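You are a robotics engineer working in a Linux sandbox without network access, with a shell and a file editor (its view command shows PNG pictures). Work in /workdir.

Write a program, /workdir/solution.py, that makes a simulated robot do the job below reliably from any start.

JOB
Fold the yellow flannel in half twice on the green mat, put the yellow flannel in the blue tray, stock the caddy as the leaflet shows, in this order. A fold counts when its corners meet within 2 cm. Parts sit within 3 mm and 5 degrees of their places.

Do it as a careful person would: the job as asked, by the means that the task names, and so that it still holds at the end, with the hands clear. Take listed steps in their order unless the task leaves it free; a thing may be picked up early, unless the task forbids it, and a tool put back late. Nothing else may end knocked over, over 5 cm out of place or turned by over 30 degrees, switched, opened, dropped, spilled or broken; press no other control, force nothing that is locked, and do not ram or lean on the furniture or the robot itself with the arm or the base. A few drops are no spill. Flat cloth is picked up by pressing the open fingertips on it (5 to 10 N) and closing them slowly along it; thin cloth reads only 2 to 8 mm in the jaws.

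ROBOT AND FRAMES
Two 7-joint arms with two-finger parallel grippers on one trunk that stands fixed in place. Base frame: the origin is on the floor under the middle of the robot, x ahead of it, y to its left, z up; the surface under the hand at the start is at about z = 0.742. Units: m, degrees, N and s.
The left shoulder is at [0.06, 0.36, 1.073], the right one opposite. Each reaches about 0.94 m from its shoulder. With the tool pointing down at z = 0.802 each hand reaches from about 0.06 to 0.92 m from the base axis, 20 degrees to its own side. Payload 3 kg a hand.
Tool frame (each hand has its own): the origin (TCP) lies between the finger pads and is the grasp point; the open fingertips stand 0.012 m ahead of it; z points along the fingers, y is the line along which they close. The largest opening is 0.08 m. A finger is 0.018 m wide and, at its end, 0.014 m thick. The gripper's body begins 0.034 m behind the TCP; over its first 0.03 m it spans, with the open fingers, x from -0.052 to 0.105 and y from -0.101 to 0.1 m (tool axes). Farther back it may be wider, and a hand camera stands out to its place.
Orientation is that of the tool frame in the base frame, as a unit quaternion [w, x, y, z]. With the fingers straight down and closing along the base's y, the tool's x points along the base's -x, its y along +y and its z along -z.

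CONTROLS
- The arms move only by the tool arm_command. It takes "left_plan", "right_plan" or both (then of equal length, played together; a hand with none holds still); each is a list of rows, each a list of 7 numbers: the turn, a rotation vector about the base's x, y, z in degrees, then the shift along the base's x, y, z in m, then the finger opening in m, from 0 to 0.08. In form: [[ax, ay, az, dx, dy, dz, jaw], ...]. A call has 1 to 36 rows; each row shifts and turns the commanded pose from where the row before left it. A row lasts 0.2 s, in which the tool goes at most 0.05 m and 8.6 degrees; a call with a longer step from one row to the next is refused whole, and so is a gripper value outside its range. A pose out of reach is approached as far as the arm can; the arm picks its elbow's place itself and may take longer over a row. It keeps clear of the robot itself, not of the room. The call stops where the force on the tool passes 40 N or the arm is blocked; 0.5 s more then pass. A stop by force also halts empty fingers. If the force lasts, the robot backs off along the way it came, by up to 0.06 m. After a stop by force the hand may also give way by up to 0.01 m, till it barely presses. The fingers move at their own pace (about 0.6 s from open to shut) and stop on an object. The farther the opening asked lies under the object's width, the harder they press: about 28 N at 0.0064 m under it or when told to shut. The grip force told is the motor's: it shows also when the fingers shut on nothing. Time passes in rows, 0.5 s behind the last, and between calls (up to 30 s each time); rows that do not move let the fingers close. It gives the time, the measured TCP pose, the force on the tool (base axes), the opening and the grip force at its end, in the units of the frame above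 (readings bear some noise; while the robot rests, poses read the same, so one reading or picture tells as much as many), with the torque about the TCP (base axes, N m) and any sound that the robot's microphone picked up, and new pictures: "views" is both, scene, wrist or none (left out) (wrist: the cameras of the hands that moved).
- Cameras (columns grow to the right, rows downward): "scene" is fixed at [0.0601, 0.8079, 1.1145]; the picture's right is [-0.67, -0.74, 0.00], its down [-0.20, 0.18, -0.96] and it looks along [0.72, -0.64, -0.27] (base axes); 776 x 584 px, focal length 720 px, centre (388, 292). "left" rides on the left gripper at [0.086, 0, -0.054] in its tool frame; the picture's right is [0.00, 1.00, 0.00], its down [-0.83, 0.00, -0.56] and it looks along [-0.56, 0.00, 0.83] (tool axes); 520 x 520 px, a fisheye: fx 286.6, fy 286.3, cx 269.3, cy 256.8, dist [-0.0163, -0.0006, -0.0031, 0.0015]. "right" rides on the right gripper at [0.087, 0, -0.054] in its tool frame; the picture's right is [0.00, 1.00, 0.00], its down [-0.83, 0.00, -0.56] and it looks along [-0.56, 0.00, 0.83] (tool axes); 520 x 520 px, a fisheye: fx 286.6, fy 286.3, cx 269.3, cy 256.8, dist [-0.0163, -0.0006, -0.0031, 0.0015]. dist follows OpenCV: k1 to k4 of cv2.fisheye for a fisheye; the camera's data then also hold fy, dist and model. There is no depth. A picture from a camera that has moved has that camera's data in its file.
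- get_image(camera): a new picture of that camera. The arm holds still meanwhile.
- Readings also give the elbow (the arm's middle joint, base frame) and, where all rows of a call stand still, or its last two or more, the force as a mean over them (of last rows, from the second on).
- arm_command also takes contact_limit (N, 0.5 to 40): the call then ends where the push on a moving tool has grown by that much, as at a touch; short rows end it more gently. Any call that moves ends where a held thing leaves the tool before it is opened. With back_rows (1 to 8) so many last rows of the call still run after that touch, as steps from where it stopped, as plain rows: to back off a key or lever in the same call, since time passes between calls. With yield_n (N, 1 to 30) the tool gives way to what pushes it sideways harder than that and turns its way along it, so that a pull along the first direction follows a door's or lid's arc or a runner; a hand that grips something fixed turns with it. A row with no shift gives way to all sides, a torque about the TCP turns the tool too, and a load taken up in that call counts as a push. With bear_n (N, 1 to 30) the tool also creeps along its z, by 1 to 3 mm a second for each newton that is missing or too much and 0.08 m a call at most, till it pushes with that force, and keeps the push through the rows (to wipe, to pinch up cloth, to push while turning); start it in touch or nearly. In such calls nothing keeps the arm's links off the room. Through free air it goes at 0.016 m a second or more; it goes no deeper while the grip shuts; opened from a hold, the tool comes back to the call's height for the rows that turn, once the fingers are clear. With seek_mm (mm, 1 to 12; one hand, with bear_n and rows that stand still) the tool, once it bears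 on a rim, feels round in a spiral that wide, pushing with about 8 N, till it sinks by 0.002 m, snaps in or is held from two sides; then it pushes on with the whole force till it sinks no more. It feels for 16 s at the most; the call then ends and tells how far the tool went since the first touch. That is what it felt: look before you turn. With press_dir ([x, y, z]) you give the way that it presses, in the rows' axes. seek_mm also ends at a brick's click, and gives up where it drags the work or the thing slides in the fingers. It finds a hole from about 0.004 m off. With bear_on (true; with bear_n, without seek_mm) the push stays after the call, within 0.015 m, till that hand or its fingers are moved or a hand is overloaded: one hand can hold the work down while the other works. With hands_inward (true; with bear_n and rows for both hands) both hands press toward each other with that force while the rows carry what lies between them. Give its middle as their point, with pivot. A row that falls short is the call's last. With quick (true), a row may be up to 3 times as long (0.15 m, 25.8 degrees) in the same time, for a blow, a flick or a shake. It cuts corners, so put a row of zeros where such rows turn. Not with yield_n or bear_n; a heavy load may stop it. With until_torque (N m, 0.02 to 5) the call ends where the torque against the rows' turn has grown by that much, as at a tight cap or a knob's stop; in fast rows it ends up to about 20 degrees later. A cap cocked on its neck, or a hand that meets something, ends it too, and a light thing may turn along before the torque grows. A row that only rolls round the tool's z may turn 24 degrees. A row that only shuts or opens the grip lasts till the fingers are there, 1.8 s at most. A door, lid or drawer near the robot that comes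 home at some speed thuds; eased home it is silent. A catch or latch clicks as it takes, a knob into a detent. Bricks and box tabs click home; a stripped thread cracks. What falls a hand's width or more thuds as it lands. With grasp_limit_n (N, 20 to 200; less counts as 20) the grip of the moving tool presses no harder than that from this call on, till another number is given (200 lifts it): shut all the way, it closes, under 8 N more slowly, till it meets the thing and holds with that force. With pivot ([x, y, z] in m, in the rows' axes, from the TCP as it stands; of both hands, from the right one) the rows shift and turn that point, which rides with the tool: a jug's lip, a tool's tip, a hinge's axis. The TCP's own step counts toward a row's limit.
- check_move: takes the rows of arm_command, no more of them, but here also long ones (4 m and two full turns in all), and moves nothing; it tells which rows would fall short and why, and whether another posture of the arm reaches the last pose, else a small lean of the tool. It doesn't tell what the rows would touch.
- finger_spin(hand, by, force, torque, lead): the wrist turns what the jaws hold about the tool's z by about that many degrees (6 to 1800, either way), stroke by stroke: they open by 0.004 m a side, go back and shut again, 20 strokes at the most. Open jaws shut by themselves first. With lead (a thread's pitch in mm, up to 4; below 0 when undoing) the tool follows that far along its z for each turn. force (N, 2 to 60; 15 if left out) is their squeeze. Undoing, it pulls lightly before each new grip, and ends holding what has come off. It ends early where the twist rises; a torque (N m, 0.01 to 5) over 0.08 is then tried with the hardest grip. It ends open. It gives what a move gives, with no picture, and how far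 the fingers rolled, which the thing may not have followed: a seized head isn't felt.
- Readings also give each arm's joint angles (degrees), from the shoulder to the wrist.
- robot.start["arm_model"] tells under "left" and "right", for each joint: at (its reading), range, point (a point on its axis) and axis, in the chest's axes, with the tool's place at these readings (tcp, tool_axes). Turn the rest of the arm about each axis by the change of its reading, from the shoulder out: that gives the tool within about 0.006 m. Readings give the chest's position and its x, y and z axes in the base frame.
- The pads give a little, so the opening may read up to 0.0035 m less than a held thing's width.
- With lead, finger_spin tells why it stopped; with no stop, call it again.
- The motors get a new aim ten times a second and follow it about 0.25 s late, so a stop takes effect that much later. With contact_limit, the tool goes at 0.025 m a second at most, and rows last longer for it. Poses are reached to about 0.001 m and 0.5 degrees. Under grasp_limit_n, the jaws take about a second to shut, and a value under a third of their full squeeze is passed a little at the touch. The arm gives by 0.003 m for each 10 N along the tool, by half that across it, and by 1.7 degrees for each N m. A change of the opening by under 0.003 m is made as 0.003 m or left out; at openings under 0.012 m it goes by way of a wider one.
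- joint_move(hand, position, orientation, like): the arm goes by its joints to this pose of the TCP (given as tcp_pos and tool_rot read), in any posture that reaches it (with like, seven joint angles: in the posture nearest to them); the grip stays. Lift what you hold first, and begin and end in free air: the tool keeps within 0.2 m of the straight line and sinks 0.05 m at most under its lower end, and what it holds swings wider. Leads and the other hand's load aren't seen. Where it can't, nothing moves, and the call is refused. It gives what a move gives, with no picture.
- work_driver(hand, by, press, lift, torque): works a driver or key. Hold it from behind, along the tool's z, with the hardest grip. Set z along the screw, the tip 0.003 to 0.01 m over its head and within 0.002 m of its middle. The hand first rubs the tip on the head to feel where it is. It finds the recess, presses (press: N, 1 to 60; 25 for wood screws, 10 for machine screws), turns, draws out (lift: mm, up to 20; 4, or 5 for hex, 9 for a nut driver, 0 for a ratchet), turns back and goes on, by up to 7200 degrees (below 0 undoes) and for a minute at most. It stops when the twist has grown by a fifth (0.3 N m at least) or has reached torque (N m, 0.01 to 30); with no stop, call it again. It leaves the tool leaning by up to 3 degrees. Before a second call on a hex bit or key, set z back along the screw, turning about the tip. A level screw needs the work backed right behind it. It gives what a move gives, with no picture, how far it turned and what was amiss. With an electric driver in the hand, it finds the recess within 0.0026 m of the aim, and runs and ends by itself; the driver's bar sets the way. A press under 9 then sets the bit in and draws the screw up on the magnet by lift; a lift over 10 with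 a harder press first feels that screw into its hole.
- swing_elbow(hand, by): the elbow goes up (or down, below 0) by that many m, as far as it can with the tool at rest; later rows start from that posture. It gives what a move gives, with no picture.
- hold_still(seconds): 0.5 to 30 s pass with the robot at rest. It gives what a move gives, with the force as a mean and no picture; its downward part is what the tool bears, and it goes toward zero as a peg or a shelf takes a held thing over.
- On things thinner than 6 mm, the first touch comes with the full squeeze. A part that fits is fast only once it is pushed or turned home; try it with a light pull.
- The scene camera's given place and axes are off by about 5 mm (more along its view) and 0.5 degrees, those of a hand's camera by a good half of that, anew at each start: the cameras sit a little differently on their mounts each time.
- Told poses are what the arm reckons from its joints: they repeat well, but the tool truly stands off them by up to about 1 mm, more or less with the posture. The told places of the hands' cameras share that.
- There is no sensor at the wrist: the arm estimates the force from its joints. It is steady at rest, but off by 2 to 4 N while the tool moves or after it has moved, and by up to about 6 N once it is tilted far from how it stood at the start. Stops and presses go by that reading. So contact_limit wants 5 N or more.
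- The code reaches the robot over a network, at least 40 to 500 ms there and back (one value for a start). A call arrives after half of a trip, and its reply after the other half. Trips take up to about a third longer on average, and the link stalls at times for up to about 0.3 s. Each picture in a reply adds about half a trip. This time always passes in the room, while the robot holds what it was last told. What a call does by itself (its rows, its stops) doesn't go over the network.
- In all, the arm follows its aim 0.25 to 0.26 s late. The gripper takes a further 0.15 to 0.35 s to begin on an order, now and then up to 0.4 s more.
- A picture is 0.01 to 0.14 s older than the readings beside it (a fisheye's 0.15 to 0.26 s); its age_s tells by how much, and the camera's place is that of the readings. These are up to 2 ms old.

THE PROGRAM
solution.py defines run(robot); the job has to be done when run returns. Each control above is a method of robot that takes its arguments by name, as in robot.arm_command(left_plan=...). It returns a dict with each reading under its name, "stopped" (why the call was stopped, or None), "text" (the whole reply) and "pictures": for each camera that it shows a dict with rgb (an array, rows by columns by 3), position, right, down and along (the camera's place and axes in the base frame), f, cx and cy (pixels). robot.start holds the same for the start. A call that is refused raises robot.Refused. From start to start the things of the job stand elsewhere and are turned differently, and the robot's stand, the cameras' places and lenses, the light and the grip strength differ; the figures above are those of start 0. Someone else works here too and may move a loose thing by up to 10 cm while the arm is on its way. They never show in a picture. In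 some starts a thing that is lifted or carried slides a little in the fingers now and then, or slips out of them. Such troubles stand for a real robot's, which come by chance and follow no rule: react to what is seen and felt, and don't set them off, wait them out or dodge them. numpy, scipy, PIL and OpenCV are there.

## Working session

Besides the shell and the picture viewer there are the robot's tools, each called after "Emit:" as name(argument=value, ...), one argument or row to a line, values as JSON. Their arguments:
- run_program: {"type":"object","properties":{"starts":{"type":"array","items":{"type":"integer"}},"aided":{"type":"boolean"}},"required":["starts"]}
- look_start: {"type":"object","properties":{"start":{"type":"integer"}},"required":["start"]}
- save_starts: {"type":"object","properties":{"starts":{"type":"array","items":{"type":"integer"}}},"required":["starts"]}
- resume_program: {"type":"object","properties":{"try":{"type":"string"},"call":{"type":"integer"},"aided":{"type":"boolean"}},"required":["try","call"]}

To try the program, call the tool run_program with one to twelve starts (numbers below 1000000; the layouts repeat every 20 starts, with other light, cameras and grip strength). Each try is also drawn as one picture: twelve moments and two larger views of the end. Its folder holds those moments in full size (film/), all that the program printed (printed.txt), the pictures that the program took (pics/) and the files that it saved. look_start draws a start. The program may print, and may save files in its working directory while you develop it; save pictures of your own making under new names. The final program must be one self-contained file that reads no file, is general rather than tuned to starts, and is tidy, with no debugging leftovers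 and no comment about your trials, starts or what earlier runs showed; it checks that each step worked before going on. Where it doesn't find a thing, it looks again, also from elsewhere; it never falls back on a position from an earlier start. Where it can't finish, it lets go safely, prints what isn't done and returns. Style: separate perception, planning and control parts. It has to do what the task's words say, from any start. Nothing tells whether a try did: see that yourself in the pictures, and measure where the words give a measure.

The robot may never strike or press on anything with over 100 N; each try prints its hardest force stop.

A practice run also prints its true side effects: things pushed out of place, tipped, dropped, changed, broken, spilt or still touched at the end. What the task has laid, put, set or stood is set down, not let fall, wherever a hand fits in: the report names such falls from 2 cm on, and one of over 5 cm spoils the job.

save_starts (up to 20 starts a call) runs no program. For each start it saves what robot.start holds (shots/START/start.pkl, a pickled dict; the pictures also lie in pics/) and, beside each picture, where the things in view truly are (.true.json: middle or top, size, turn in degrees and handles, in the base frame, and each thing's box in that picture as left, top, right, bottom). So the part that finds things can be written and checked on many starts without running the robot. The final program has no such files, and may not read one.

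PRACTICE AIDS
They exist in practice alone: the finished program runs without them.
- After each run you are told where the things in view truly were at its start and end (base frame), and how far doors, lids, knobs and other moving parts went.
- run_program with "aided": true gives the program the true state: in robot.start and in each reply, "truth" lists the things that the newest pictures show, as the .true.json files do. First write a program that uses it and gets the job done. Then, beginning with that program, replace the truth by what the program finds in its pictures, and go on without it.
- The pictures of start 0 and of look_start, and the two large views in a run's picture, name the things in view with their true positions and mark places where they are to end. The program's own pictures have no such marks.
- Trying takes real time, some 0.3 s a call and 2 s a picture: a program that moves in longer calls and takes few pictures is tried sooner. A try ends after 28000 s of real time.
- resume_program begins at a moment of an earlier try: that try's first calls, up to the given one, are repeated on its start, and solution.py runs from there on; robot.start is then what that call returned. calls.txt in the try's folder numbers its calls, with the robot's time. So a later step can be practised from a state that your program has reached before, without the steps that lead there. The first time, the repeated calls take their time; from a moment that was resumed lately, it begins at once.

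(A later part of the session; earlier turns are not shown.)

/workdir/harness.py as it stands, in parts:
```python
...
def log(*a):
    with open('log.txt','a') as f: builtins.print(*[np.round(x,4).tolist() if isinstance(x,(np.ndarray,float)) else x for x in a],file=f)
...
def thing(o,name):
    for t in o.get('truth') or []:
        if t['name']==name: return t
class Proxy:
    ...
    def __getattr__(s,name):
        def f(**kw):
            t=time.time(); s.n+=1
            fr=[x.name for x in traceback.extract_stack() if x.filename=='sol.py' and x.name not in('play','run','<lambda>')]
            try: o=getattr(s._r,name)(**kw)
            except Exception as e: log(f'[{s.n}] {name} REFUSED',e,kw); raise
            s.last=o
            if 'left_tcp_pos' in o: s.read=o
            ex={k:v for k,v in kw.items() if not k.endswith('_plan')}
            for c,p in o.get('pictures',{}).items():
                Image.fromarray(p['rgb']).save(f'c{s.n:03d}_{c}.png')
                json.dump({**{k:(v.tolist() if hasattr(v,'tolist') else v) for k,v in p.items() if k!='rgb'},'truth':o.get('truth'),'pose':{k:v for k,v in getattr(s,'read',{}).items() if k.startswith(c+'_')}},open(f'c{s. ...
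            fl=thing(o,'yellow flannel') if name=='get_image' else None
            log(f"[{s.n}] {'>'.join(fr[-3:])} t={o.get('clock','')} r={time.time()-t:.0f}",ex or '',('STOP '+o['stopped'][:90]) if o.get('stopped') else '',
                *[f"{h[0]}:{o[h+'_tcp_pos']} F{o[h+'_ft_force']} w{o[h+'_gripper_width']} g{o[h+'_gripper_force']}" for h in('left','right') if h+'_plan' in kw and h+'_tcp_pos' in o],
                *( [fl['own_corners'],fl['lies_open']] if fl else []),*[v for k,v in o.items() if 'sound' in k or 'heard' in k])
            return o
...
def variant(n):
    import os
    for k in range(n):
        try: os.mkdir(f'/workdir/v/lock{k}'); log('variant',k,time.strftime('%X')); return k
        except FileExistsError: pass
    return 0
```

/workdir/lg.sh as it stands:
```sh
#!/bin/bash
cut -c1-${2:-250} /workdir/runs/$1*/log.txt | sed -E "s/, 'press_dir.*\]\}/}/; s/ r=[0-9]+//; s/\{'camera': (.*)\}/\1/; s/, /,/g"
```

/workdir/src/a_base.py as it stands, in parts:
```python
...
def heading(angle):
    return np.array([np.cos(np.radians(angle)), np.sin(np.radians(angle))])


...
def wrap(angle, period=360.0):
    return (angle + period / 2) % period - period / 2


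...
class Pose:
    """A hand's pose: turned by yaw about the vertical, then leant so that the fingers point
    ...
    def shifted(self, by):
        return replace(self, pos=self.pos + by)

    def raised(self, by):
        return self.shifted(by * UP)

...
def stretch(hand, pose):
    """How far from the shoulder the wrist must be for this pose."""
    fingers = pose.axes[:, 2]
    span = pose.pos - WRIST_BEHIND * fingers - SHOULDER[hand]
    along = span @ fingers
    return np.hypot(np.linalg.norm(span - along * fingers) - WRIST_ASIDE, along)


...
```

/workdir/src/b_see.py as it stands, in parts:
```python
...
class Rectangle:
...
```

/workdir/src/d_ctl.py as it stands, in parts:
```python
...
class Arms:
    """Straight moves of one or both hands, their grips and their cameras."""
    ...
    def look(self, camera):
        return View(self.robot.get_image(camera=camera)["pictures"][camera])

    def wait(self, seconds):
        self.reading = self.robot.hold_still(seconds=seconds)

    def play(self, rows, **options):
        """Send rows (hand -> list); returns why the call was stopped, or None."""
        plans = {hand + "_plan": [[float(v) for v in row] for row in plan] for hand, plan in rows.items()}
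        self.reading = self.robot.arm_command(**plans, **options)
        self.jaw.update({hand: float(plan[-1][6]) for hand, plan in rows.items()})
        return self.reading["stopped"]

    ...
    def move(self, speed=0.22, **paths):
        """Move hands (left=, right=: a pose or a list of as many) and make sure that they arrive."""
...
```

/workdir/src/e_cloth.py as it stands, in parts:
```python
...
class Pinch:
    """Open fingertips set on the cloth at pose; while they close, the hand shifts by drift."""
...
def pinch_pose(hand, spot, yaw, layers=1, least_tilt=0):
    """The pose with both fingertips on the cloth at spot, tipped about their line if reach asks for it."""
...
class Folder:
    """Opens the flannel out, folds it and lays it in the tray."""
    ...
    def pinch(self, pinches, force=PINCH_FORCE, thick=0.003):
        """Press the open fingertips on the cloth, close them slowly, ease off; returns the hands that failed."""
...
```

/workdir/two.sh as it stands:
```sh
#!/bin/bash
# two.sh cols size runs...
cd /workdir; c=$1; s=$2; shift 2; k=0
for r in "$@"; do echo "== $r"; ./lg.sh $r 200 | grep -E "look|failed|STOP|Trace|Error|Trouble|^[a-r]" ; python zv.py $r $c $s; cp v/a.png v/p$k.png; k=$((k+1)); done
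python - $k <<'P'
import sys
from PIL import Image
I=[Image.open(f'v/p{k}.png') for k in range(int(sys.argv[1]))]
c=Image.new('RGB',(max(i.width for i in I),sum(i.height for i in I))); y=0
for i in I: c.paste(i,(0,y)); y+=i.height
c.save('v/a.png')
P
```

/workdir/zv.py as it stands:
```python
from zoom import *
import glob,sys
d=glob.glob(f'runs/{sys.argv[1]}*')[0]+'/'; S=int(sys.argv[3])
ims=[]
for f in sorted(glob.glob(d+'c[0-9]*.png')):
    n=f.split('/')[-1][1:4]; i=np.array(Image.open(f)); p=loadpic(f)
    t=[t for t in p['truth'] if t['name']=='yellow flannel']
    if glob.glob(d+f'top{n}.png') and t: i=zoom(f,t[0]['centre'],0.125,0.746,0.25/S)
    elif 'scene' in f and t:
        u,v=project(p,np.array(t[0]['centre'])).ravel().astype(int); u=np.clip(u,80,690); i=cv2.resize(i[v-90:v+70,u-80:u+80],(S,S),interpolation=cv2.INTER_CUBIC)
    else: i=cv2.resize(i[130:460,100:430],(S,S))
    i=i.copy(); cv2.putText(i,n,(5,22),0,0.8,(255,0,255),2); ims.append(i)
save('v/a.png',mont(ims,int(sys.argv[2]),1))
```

View /workdir/v/a.png

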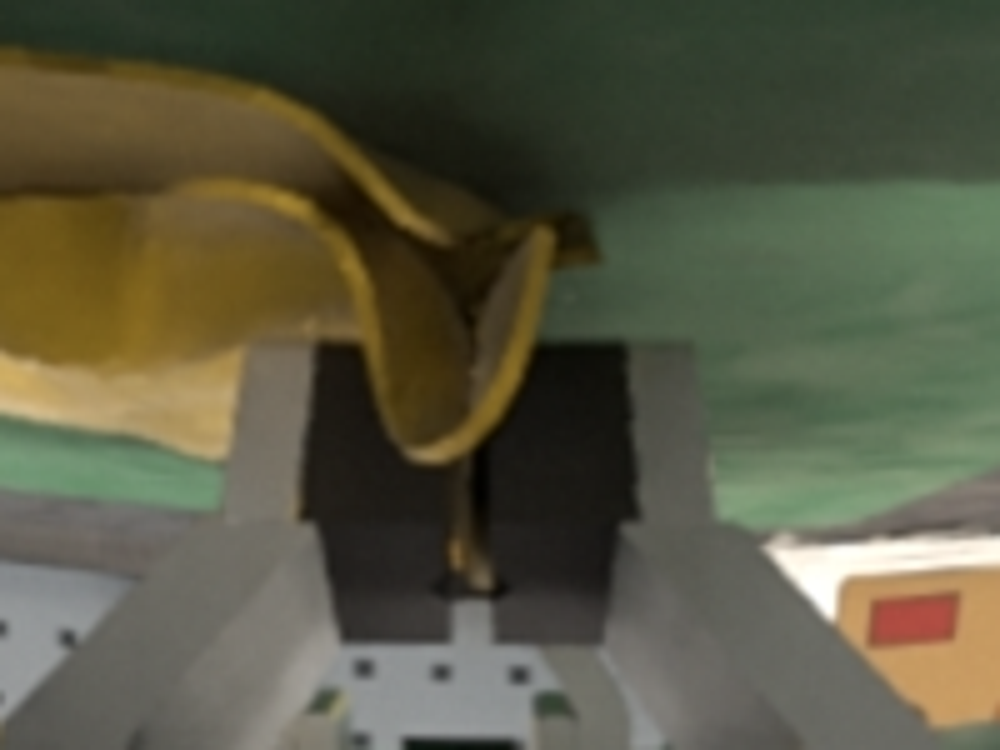

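```bash
cd /workdir; rm -rf v/lock*; cat > solution.py <<'E'
import sys; sys.path.insert(0,'/workdir')
import harness, numpy as np, time
from harness import log
from dataclasses import replace
def f(m,p):
    V=harness.variant(3); m.EASY_STRETCH=0.708
    A=m.Arms(p); mat=m.Rectangle(np.array([0.758,-0.12]),np.array([0.41,0.42]),0); F=m.Folder(A,mat)
    def corners(): return np.array(harness.thing(p.last,'yellow flannel')['own_corners'])
    j=0.042; P={}
    for h,x,y,yaw,T in(('left',0.610,-0.301,-12,24),('right',0.730,-0.298,180,14)):
        inward=m.heading(90+m.wrap(yaw,180))
        pose=m.pinch_pose(h,np.array([x,y])+(j/2-0.004)*inward,yaw,1,T); log(h,m.stretch(h,pose),pose.lean)
        P[h]=m.Pinch(replace(pose,lean=pose.lean+2*inward),j,j/2*inward)
    A.move(right=[A.pose('right').raised(0.03),P['right'].pose.raised(0.12)])
    A.move(left=[P['left'].pose.shifted([-0.03,0.25,0.12]),P['left'].pose.raised(0.1)])
    log('failed',F.pinch(P,thick=0.006))
    A.play({h:[[0]*7]*3 for h in m.HANDS},grasp_limit_n=40)
    A.look('right'); A.look('left')
    span=np.linalg.norm(A.pose('left').pos-A.pose('right').pos)+0.003; c=(A.pose('left').pos+A.pose('right').pos)/2
    def B(x,y,h,a):
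        d=m.heading(a); k=-a/90; TL=25-10*k; TR=14+k
        return {'left':m.Pose(m.at(np.array([x,y])-d*span/2,0.742+h),a-12*(1-k),TL*d),'right':m.Pose(m.at(np.array([x,y])+d*span/2,0.742+h),180+a,-TR*d)}
    def go(*st,speed=0.13):
        b=[B(*x) for x in st]; A.move(speed=speed,**{h:[x[h] for x in b] for h in m.HANDS})
    y0=-0.08
    go((c[0],c[1]+0.01,0.05,0),speed=0.06)
    go((c[0],c[1]+0.04,0.12,-5),(0.65,-0.15,0.24,-20),(0.60,y0,0.33,-50),(0.51,y0,0.33,-90),speed=0.17); A.wait(0.6); A.look('scene')
    go((0.51,y0,0.24,-90),(0.58,y0,0.22,-90),(0.68,y0,0.17,-90),(0.77,y0,0.10,-90),(0.77,y0,0.105,-90)); A.look('scene'); A.look('left'); A.look('right')
    c=corners(); free=c[c[:,2]<0.76].mean(0); log('free',free)
def run(robot): harness.run(robot,f)
E
```

```text
(no output)
```

Emit:
resume_program(
  try="015_start16",
  call=94,
  aided=true,
)

```text
start 16: the program ran to its end; ended at 231 s after 18 calls; force stops 0; side effects: pk cloth is still touched; picture: runs/044_start16/film.png
truly, at the start (base frame, m): yellow flannel middle [0.71, -0.179, 0.763], its own corners [[0.667, -0.08, 0.743], [0.755, -0.17, 0.743], [0.656, -0.277, 0.743], [0.766, -0.172, 0.773]], 20% lying open; green mat top [0.758, -0.12, 0.742], turned -90.0 degrees; tray top [0.728, -0.46, 0.744], turned -90.0 degrees; polishing caddy middle [0.844, 0.282, 0.756], turned -105.0 degrees; polish bottle middle [0.718, 0.316, 0.783], turned -35.0 degrees; large felt bob middle [0.679, 0.244, 0.771], turned -51.0 degrees; small felt bob middle [0.682, 0.125, 0.773], turned 137.0 degrees; compound bar middle [0.593, 0.26, 0.767], turned -9.0 degrees; compound bar middle [0.585, 0.2, 0.767], turned 28.0 degrees; compound bar middle [0.796, 0.129, 0.767],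 turned -141.0 degrees; blue tray middle [0.728, -0.46, 0.755], turned -90.0 degrees
truly, at the end (base frame, m): yellow flannel middle [0.663, -0.068, 0.771], its own corners [[0.521, 0.016, 0.741], [0.759, -0.007, 0.839], [0.759, -0.006, 0.835], [0.514, -0.006, 0.747]], 41% lying open; green mat top [0.758, -0.12, 0.742], turned -90.0 degrees; polishing caddy middle [0.844, 0.282, 0.756], turned -105.0 degrees; polish bottle middle [0.718, 0.316, 0.783], turned -35.0 degrees; large felt bob middle [0.679, 0.244, 0.771], turned -51.0 degrees; small felt bob middle [0.682, 0.125, 0.773], turned 137.0 degrees; compound bar middle [0.593, 0.26, 0.767], turned -9.0 degrees; compound bar middle [0.585, 0.2, 0.767], turned 28.0 degrees; compound bar middle [0.796, 0.129, 0.767], turned -141.0 degrees; blue tray middle [0.728, -0.46, 0.755], turned -90.0 degrees; leaflet middle [1.094, 0.291, 0.873], turned -87.0 degrees
```

```bash
cd /workdir; ./lg.sh 044 250 | grep -E "pinch t|grasp_l|move t"; ./two.sh 3 400 044; tail -5 runs/044*/calls.txt
```

```text
[1] move t=202.8   r:[0.7271,-0.28,0.8783] F[-0.4,2.5,-0.4] w0.0801 g0.1
[2] move t=206.2   l:[0.6129,-0.2841,0.8575] F[-1.4,0.2,1.3] w0.0801 g0.0
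[3] pinch>move t=208.6   l:[0.614,-0.2845,0.7627] F[-2.0,-1.0,1.4] w0.0421 g0.1 r:[0.7267,-0.2804,0.7631] F[-0.5,0.9,0.6] w0.0421 g0.1
[6] pinch t=214.5 {'bear_n': 9.0}  l:[0.6176,-0.2687,0.7576] F[-2.0,-6.4,8.3] w0.0036 g21.2 r:[0.7288,-0.263,0.758] F[-0.7,-7.7,8.6] w0.0091 g31.6
[7] pinch t=217.1   l:[0.6186,-0.2644,0.7652] F[-1.6,-0.3,0.4] w0.0036 g21.0 r:[0.727,-0.2601,0.7658] F[-0.3,1.3,-0.9] w0.0047 g34.0
[8]  t=218.4 {'grasp_limit_n': 40}  l:[0.6185,-0.2644,0.7652] F[-1.7,-0.3,0.4] w0.0036 g21.5 r:[0.727,-0.26,0.7658] F[-0.4,1.5,-1.0] w0.0047 g34.0
[11] move t=220.4   l:[0.6167,-0.2524,0.7916] F[-0.8,-1.3,0.9] w0.0036 g20.6 r:[0.7277,-0.2523,0.7921] F[-3.1,1.6,-1.3] w0.0047 g34.0
[12] move t=224.7   l:[0.5098,-0.0251,1.0725] F[0.3,-2.8,-0.2] w0.0034 g20.9 r:[0.5098,-0.1354,1.0719] F[0.4,4.7,-0.9] w0.0044 g33.9
[15] move t=230.5   l:[0.7699,-0.024,0.8471] F[0.1,-0.9,-0.6] w0.0034 g21.6 r:[0.7695,-0.1344,0.8466] F[1.7,3.0,-0.4] w0.0044 g33.9
== 044
left 0.7104 [27.3881,-5.8215]
right 0.643 [-14.0,0.0]
failed []
[9] look t= 'right'  [[0.589,0.016,0.744],[0.603,-0.273,0.752],[0.603,-0.273,0.749],[0.59,0.013,0.743]] 0.45
[10] look t= 'left'  [[0.589,0.016,0.744],[0.603,-0.273,0.752],[0.603,-0.273,0.749],[0.59,0.013,0.743]] 0.45
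[14] look t= 'scene'  [[0.496,0.01,0.777],[0.498,-0.009,1.064],[0.498,-0.009,1.06],[0.483,-0.009,0.774]] 0.05
[16] look t= 'scene'  [[0.521,0.016,0.741],[0.759,-0.007,0.839],[0.759,-0.006,0.835],[0.514,-0.006,0.747]] 0.42
[17] look t= 'left'  [[0.521,0.016,0.741],[0.759,-0.007,0.839],[0.759,-0.006,0.835],[0.514,-0.006,0.747]] 0.41
[18] look t= 'right'  [[0.521,0.016,0.741],[0.759,-0.007,0.839],[0.759,-0.006,0.835],[0.514,-0.006,0.747]] 0.41
free [0.5175,0.005,0.744]
108 226.0 s get_image
109 230.5 s arm_command
110 230.6 s get_image
111 231.0 s get_image
112 231.3 s get_image
```

View /workdir/v/a.png

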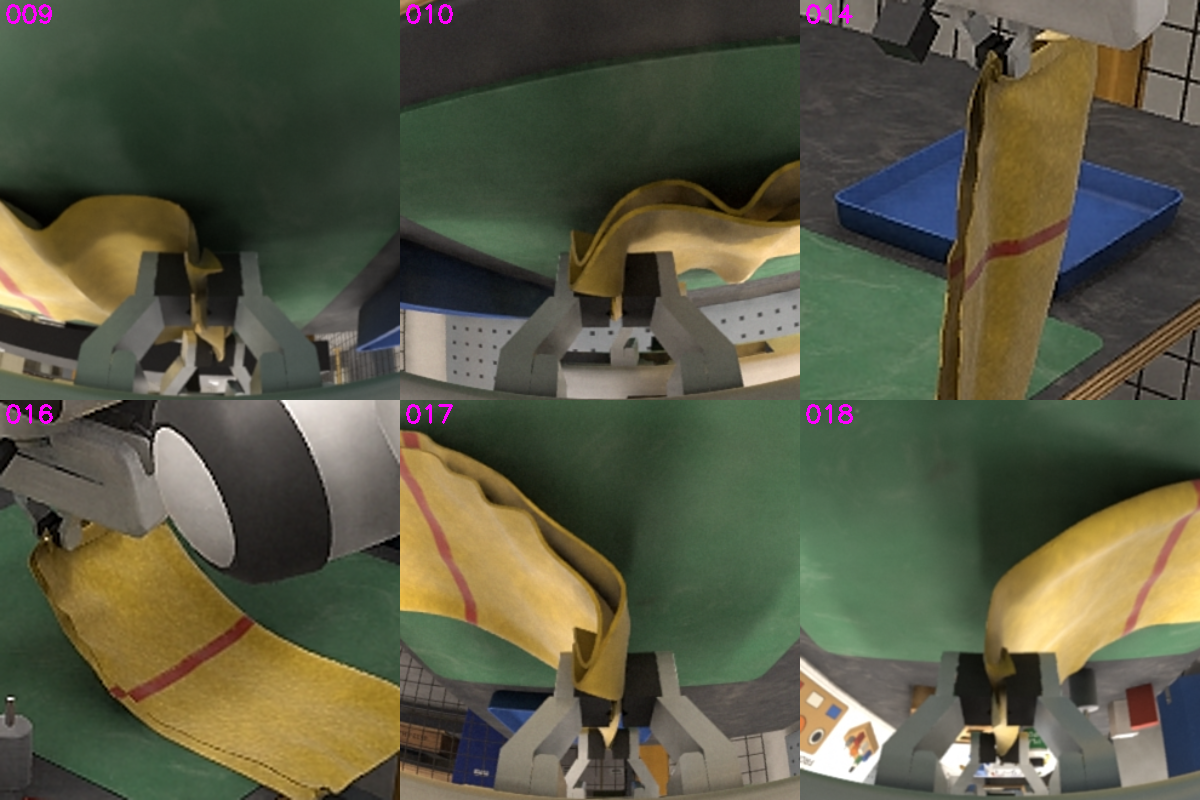

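```bash
cd /workdir; cat src/a_base.py src/b_see.py
```

```text
"""Fold the flannel twice on the mat, lay it in the tray, then stock the polishing caddy.

The file has four parts: geometry, perception, planning and control; run() is at the end.
Lengths are in metres, angles in degrees, all places in the robot's base frame.
"""
import itertools
from dataclasses import dataclass, field, replace

import cv2
import numpy as np
from scipy import ndimage, optimize
from scipy.spatial.transform import Rotation

# ======================================================================================
# Geometry
# ======================================================================================

HANDS = ("left", "right")
SHOULDER = {"left": np.array([0.06, 0.36, 1.073]), "right": np.array([0.06, -0.36, 1.073])}
WRIST_BEHIND, WRIST_ASIDE = 0.207, 0.088    # the wrist's centre as seen from the TCP
EASY_STRETCH, FULL_STRETCH = 0.700, 0.716   # shoulder to wrist: with room to spare, and at most
TIP_AHEAD, FINGER_HALF_WIDTH, JAW_MAX = 0.012, 0.009, 0.08
FINGERS_DOWN = Rotation.from_matrix(np.diag([-1.0, 1.0, -1.0]))
MAT_Z, BENCH_Z = 0.742, 0.740
UP = np.array([0.0, 0.0, 1.0])


class Trouble(Exception):
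    """A step did not work out; the message says how."""


def unit(v):
    v = np.asarray(v, float)
    return v / max(np.linalg.norm(v), 1e-12)


def heading(angle):
    return np.array([np.cos(np.radians(angle)), np.sin(np.radians(angle))])


def angle_of(v):
    return float(np.degrees(np.arctan2(v[1], v[0])))


def wrap(angle, period=360.0):
    return (angle + period / 2) % period - period / 2


def left_of(v):
    return np.array([-v[1], v[0]])


def at(xy, z):
    return np.array([xy[0], xy[1], z], float)


def turn2d(angle):
    return np.column_stack([heading(angle), left_of(heading(angle))])


@dataclass(frozen=True, eq=False)
class Pose:
    """A hand's pose: turned by yaw about the vertical, then leant so that the fingers point
    along the level vector lean, by as many degrees as it is long. At yaw 0 the fingers close
    along y and the camera is on the robot's side. Yaw is not wrapped: it follows the wrist."""
    pos: np.ndarray
    yaw: float = 0.0
    lean: np.ndarray = field(default_factory=lambda: np.zeros(2))

    @property
    def rotation(self):
        leaning = Rotation.from_rotvec([self.lean[1], -self.lean[0], 0], degrees=True)
        return leaning * Rotation.from_euler("z", self.yaw, degrees=True) * FINGERS_DOWN

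    @property
    def axes(self):
        return self.rotation.as_matrix()

    @staticmethod
    def from_rotation(pos, rotation, near_yaw):
        fingers = rotation.as_matrix()[:, 2]
        lean = unit(fingers[:2]) * np.degrees(np.arccos(np.clip(-fingers[2], -1, 1)))
        rest = rotation.as_matrix().T @ Pose(pos, 0.0, lean).axes
        yaw = np.degrees(np.arctan2(rest[1, 0], rest[0, 0]))
        return Pose(np.asarray(pos, float), near_yaw + wrap(yaw - near_yaw), lean)

    def shifted(self, by):
        return replace(self, pos=self.pos + by)

    def raised(self, by):
        return self.shifted(by * UP)

    def blend(self, other, share):
        return Pose(self.pos + share * (other.pos - self.pos), self.yaw + share * (other.yaw - self.yaw),
                    self.lean + share * (other.lean - self.lean))


def bearing(hand, pos):
    """The direction from the hand's shoulder to a place."""
    return angle_of(np.asarray(pos)[:2] - SHOULDER[hand][:2])


def stretch(hand, pose):
    """How far from the shoulder the wrist must be for this pose."""
    fingers = pose.axes[:, 2]
    span = pose.pos - WRIST_BEHIND * fingers - SHOULDER[hand]
    along = span @ fingers
    return np.hypot(np.linalg.norm(span - along * fingers) - WRIST_ASIDE, along)


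def reaching(hand, pos, yaw=0.0, most=60):
    """The pose at pos that leans away from the shoulder just as far as the arm's reach asks."""
    away = heading(bearing(hand, pos))
    for tilt in range(0, most + 1, 2):
        pose = Pose(np.asarray(pos, float), yaw, tilt * away)
        if stretch(hand, pose) < EASY_STRETCH:
            break
    return pose


# ======================================================================================
# Perception: cameras and colours
# ======================================================================================

class View:
    """A picture with its camera, white-balanced and held as brightness and two log colour ratios."""

    def __init__(self, picture):
        self.rgb = np.asarray(picture["rgb"])
        self.position = np.array(picture["position"], float)
        told = np.array([picture["right"], picture["down"], picture["along"]], float)
        self.axes = Rotation.from_matrix(told).as_matrix()
        self.focal = np.array([picture["f"], picture.get("fy", picture["f"])], float)
        self.centre = np.array([picture["cx"], picture["cy"]], float)
        self.dist = np.array(picture["dist"], float) if "dist" in picture else None
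        self.image = self._balanced(self.rgb)

    @staticmethod
    def _balanced(rgb):
        image = rgb.astype(np.float32) + 2
        light, red, blue = colour_ratios(cv2.blur(image, (5, 5))[40:330:4, 60:-60:4])
        grey = (np.abs(red) < 0.16) & (np.abs(blue + 0.03) < 0.2) & (light > 25) & (light < 130)
        if grey.sum() > 150:
            image *= np.exp([-np.median(red[grey]), 0, -np.median(blue[grey])]).astype(np.float32)
        return image

    def project(self, points):
        local = (np.asarray(points, float) - self.position) @ self.axes.T
        if self.dist is None:
            return self.centre + self.focal * local[..., :2] / np.maximum(local[..., 2:], 1e-6)
        radius = np.maximum(np.hypot(local[..., 0], local[..., 1]), 1e-9)
        return self.centre + self.focal * local[..., :2] * (self._bent(np.arctan2(radius, local[..., 2])) / radius)[..., None]

    def _bent(self, theta):
        t2, k = theta * theta, self.dist
        return theta * (1 + t2 * (k[0] + t2 * (k[1] + t2 * (k[2] + t2 * k[3]))))

    def rays(self, pixels):
        flat = (np.asarray(pixels, float) - self.centre) / self.focal
        if self.dist is None:
            local = np.concatenate([flat, np.ones_like(flat[..., :1])], -1)
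            return local / np.linalg.norm(local, axis=-1, keepdims=True) @ self.axes
        bent = np.maximum(np.linalg.norm(flat, axis=-1, keepdims=True), 1e-9)
        theta = bent
        for _ in range(4):
            theta = theta * bent / self._bent(theta)
        return np.concatenate([flat / bent * np.sin(theta), np.cos(theta)], -1) @ self.axes

    def on_plane(self, pixels, z):
        rays = self.rays(pixels)
        return self.position + rays * (z - self.position[2]) / np.minimum(rays[..., 2:], -1e-6)

    def shows(self, pixels):
        """Whether pixels lie in the lens's circle and clear of the hand's own body."""
        u, v = pixels[..., 0], pixels[..., 1]
        inside = (u > 1) & (v > 1) & (u < self.rgb.shape[1] - 2) & (v < self.rgb.shape[0] - 2)
        if self.dist is None:
            return inside
        du, dv = u - self.centre[0], v - self.centre[1]
        return inside & (np.hypot(du, dv) < 290) & (dv < 175 - 0.0009 * du ** 2)


def colour_ratios(image):
    """Brightness, log(red / green) and log(blue / green)."""
    return image.mean(-1), np.log(image[..., 0] / image[..., 1]), np.log(image[..., 2] / image[..., 1])


COLOURS = {
    "yellow": lambda light, red, blue: (red > -0.08) & (red < 0.42) & (blue < -0.32 - 1.3 * np.maximum(red, 0)),
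    "warm": lambda light, red, blue: (red > -0.05) & (blue < -0.2 + 0.5 * np.maximum(red, 0)),
    "wood": lambda light, red, blue: (red > 0.1) & (red < 0.5) & (blue < -1.4 * red) & (blue > -0.25 - 1.6 * red),
    "orange": lambda light, red, blue: (red > 0.4) & (blue < -0.7 * red) & (blue > -1.6 * red),
    "red": lambda light, red, blue: (red > 0.45) & (blue > -0.55 * red),
    "blue": lambda light, red, blue: (red < -0.15) & (blue > 0.25),
    "green": lambda light, red, blue: (red < -0.17) & (blue < -0.08),
}


class Plan:
    """A view redrawn as seen from straight above, true to scale at the height z."""

    def __init__(self, view, low, high, z, step=0.001):
        self.low, self.step = np.asarray(low, float), step
        shape = np.round((np.asarray(high) - self.low) / step).astype(int)
        grid = self.low + step * np.moveaxis(np.indices(shape), 0, -1)
        pixels = view.project(np.dstack([grid, np.full(shape, z)])).astype(np.float32)
        self.seen = view.shows(pixels)
        self.image = cv2.remap(view.image, pixels[..., 0], pixels[..., 1], cv2.INTER_LINEAR,
                               borderMode=cv2.BORDER_REPLICATE)
        self.ratios = colour_ratios(cv2.GaussianBlur(self.image, (0, 0), 0.0008 / step))

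    def colour(self, name):
        return COLOURS[name](*self.ratios) & self.seen & (self.ratios[0] > 12)

    def places(self, cells):
        return self.low + self.step * np.asarray(cells, float)

    def sample(self, grid, places):
        cells = (np.asarray(places) - self.low) / self.step
        return ndimage.map_coordinates(grid.astype(np.float32), np.moveaxis(cells, -1, 0), order=1, cval=0.0)

    def outline(self, mask):
        """The anticlockwise outline of a mask's largest patch, in even steps."""
        contours, _ = cv2.findContours(mask.astype(np.uint8), cv2.RETR_EXTERNAL, cv2.CHAIN_APPROX_NONE)
        points = self.places(max(contours, key=cv2.contourArea)[:, 0, ::-1])
        if cv2.contourArea(points.astype(np.float32), oriented=True) < 0:
            points = points[::-1]
        points = ndimage.gaussian_filter1d(points, 1.0, axis=0, mode="wrap")
        walked = np.concatenate([[0], np.cumsum(np.linalg.norm(np.diff(points, axis=0), axis=1))])
        even = np.arange(0, walked[-1], 0.001)
        return np.column_stack([np.interp(even, walked, points[:, k]) for k in (0, 1)])


def largest(mask):
    labels, count = ndimage.label(mask)
    if count == 0:
        return mask
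    return labels == 1 + np.argmax(np.bincount(labels.ravel())[1:])


def disc(radius):
    return cv2.getStructuringElement(cv2.MORPH_ELLIPSE, (2 * radius + 1, 2 * radius + 1))


def opened(mask, radius):
    return cv2.morphologyEx(mask.astype(np.uint8), cv2.MORPH_OPEN, disc(radius)) > 0


def closed(mask, radius):
    return cv2.morphologyEx(mask.astype(np.uint8), cv2.MORPH_CLOSE, disc(radius)) > 0


def grown(mask, radius):
    return cv2.dilate(mask.astype(np.uint8), disc(radius)) > 0


@dataclass(frozen=True, eq=False)
class Rectangle:
    middle: np.ndarray
    size: np.ndarray        # along the axis at yaw, and across it
    yaw: float

    @staticmethod
    def around(points):
        """The smallest rectangle round some points, with its yaw within 45 degrees of x."""
        middle, size, yaw = cv2.minAreaRect((np.asarray(points) * 1000).astype(np.float32))
        swapped = round((yaw - wrap(yaw, 90)) / 90) % 2
        return Rectangle(np.array(middle) / 1000, np.array(size[::-1] if swapped else size) / 1000, wrap(yaw, 90))

    def place(self, along, across):
        return self.middle + turn2d(self.yaw) @ [along, across]

    def local(self, places):
        return (np.asarray(places) - self.middle) @ turn2d(self.yaw)

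    def outside_by(self, places):
        """How far places lie outside the rectangle; below 0 inside."""
        return (np.abs(self.local(places)) - self.size / 2).max(-1)

    @property
    def corners(self):
        return np.array([self.place(*(self.size / 2 * s)) for s in ((-1, -1), (1, -1), (1, 1), (-1, 1))])


def find_mat(view):
    """The green mat's rectangle, or None unless the view shows all of it."""
    plan = Plan(view, (0.35, -0.75), (1.2, 0.65), MAT_Z, 0.002)
    patch = largest(opened(plan.colour("green"), 5))
    if patch.sum() * plan.step ** 2 < 0.06:
        return None
    mat = Rectangle.around(plan.places(np.argwhere(patch)))
    return mat if np.all(mat.size > 0.36) and np.all(mat.size < 0.48) else None


# ======================================================================================
# Perception: the flannel
# ======================================================================================

FLANNEL_SIDE = 0.30
FLANNEL_Z = MAT_Z + 0.002


@dataclass(frozen=True, eq=False)
class Corner:
    """A corner of an outline, with the directions of its two edges and how far they run straight."""
    tip: np.ndarray
    ahead: np.ndarray       # anticlockwise along the outline
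    back: np.ndarray
    run_ahead: float
    run_back: float

    @property
    def angle(self):
        return float(np.degrees(np.arccos(np.clip(self.ahead @ self.back, -1, 1))))

    @property
    def inward(self):
        return unit(self.ahead + self.back)

    @property
    def square(self):
        return abs(self.angle - 90) < 14 and min(self.run_ahead, self.run_back) > 0.035


class Flannel:
    """The flannel's silhouette on the bench, as one view shows it."""

    def __init__(self, view, middle, z=FLANNEL_Z):
        self.view = view
        self.plan = plan = Plan(view, middle - (0.32, 0.36), middle + (0.32, 0.36), z)
        core = largest(closed(opened(plan.colour("yellow"), 2), 9))
        self.mask = ndimage.binary_fill_holes(largest(opened(plan.colour("warm") & grown(core, 6), 1)))
        self.area = self.mask.sum() * plan.step ** 2
        if self.area < 0.001:
            raise Trouble("the flannel is not in view")
        self.outline = plan.outline(self.mask)
        self.middle = plan.places(np.argwhere(self.mask).mean(0))
        self.depth = (ndimage.distance_transform_edt(self.mask) - ndimage.distance_transform_edt(~self.mask)) * plan.step

    def inside_by(self, places):
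        return self.plan.sample(self.depth + 1, places) - 1

    def farthest(self, direction):
        return self.outline[np.argmax(self.outline @ direction)]

    def corners(self):
        """The outline's sharp convex corners."""
        line, reach = self.outline, 18
        ahead, back = np.roll(line, -reach, 0) - line, np.roll(line, reach, 0) - line
        inner = np.degrees(np.arctan2(ahead[:, 0] * back[:, 1] - ahead[:, 1] * back[:, 0], (ahead * back).sum(1))) % 360
        peaks = np.flatnonzero((inner == ndimage.minimum_filter1d(inner, 2 * reach + 1, mode="wrap")) & (inner < 135))
        return [self._corner_at(index) for index in peaks]

    def _corner_at(self, index):
        edges = []
        for way in (1, -1):
            points = self.outline[(index + way * np.arange(4, 300)) % len(self.outline)]
            start = points[:28].mean(0)
            direction = unit(points[18:28].mean(0) - points[:10].mean(0))
            off = np.abs((points - start) @ left_of(direction)) > 0.002 + 0.1 * np.abs((points - start) @ direction)
            edges.append((start, direction, 0.004 + 0.001 * (np.argmax(off) if off.any() else len(off))))
        (p, u, run_u), (q, v, run_v) = edges
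        tip = self.outline[index]
        if abs(u @ left_of(v)) > 0.5:
            meeting = p + u * ((q - p) @ left_of(v)) / (u @ left_of(v))
            tip = meeting if np.linalg.norm(meeting - tip) < 0.006 else tip
        return Corner(tip, u, v, run_u, run_v)

    def free_edges(self):
        """Pairs of square corners, in anticlockwise order, that end one whole edge lying flat."""
        found = []
        for first, second in itertools.permutations([c for c in self.corners() if c.square], 2):
            edge = second.tip - first.tip
            along = unit(edge)
            if (abs(np.linalg.norm(edge) - FLANNEL_SIDE + 0.005) < 0.02
                    and first.ahead @ along > 0.94 and second.back @ along < -0.94):
                found.append((first, second))
        return found
```

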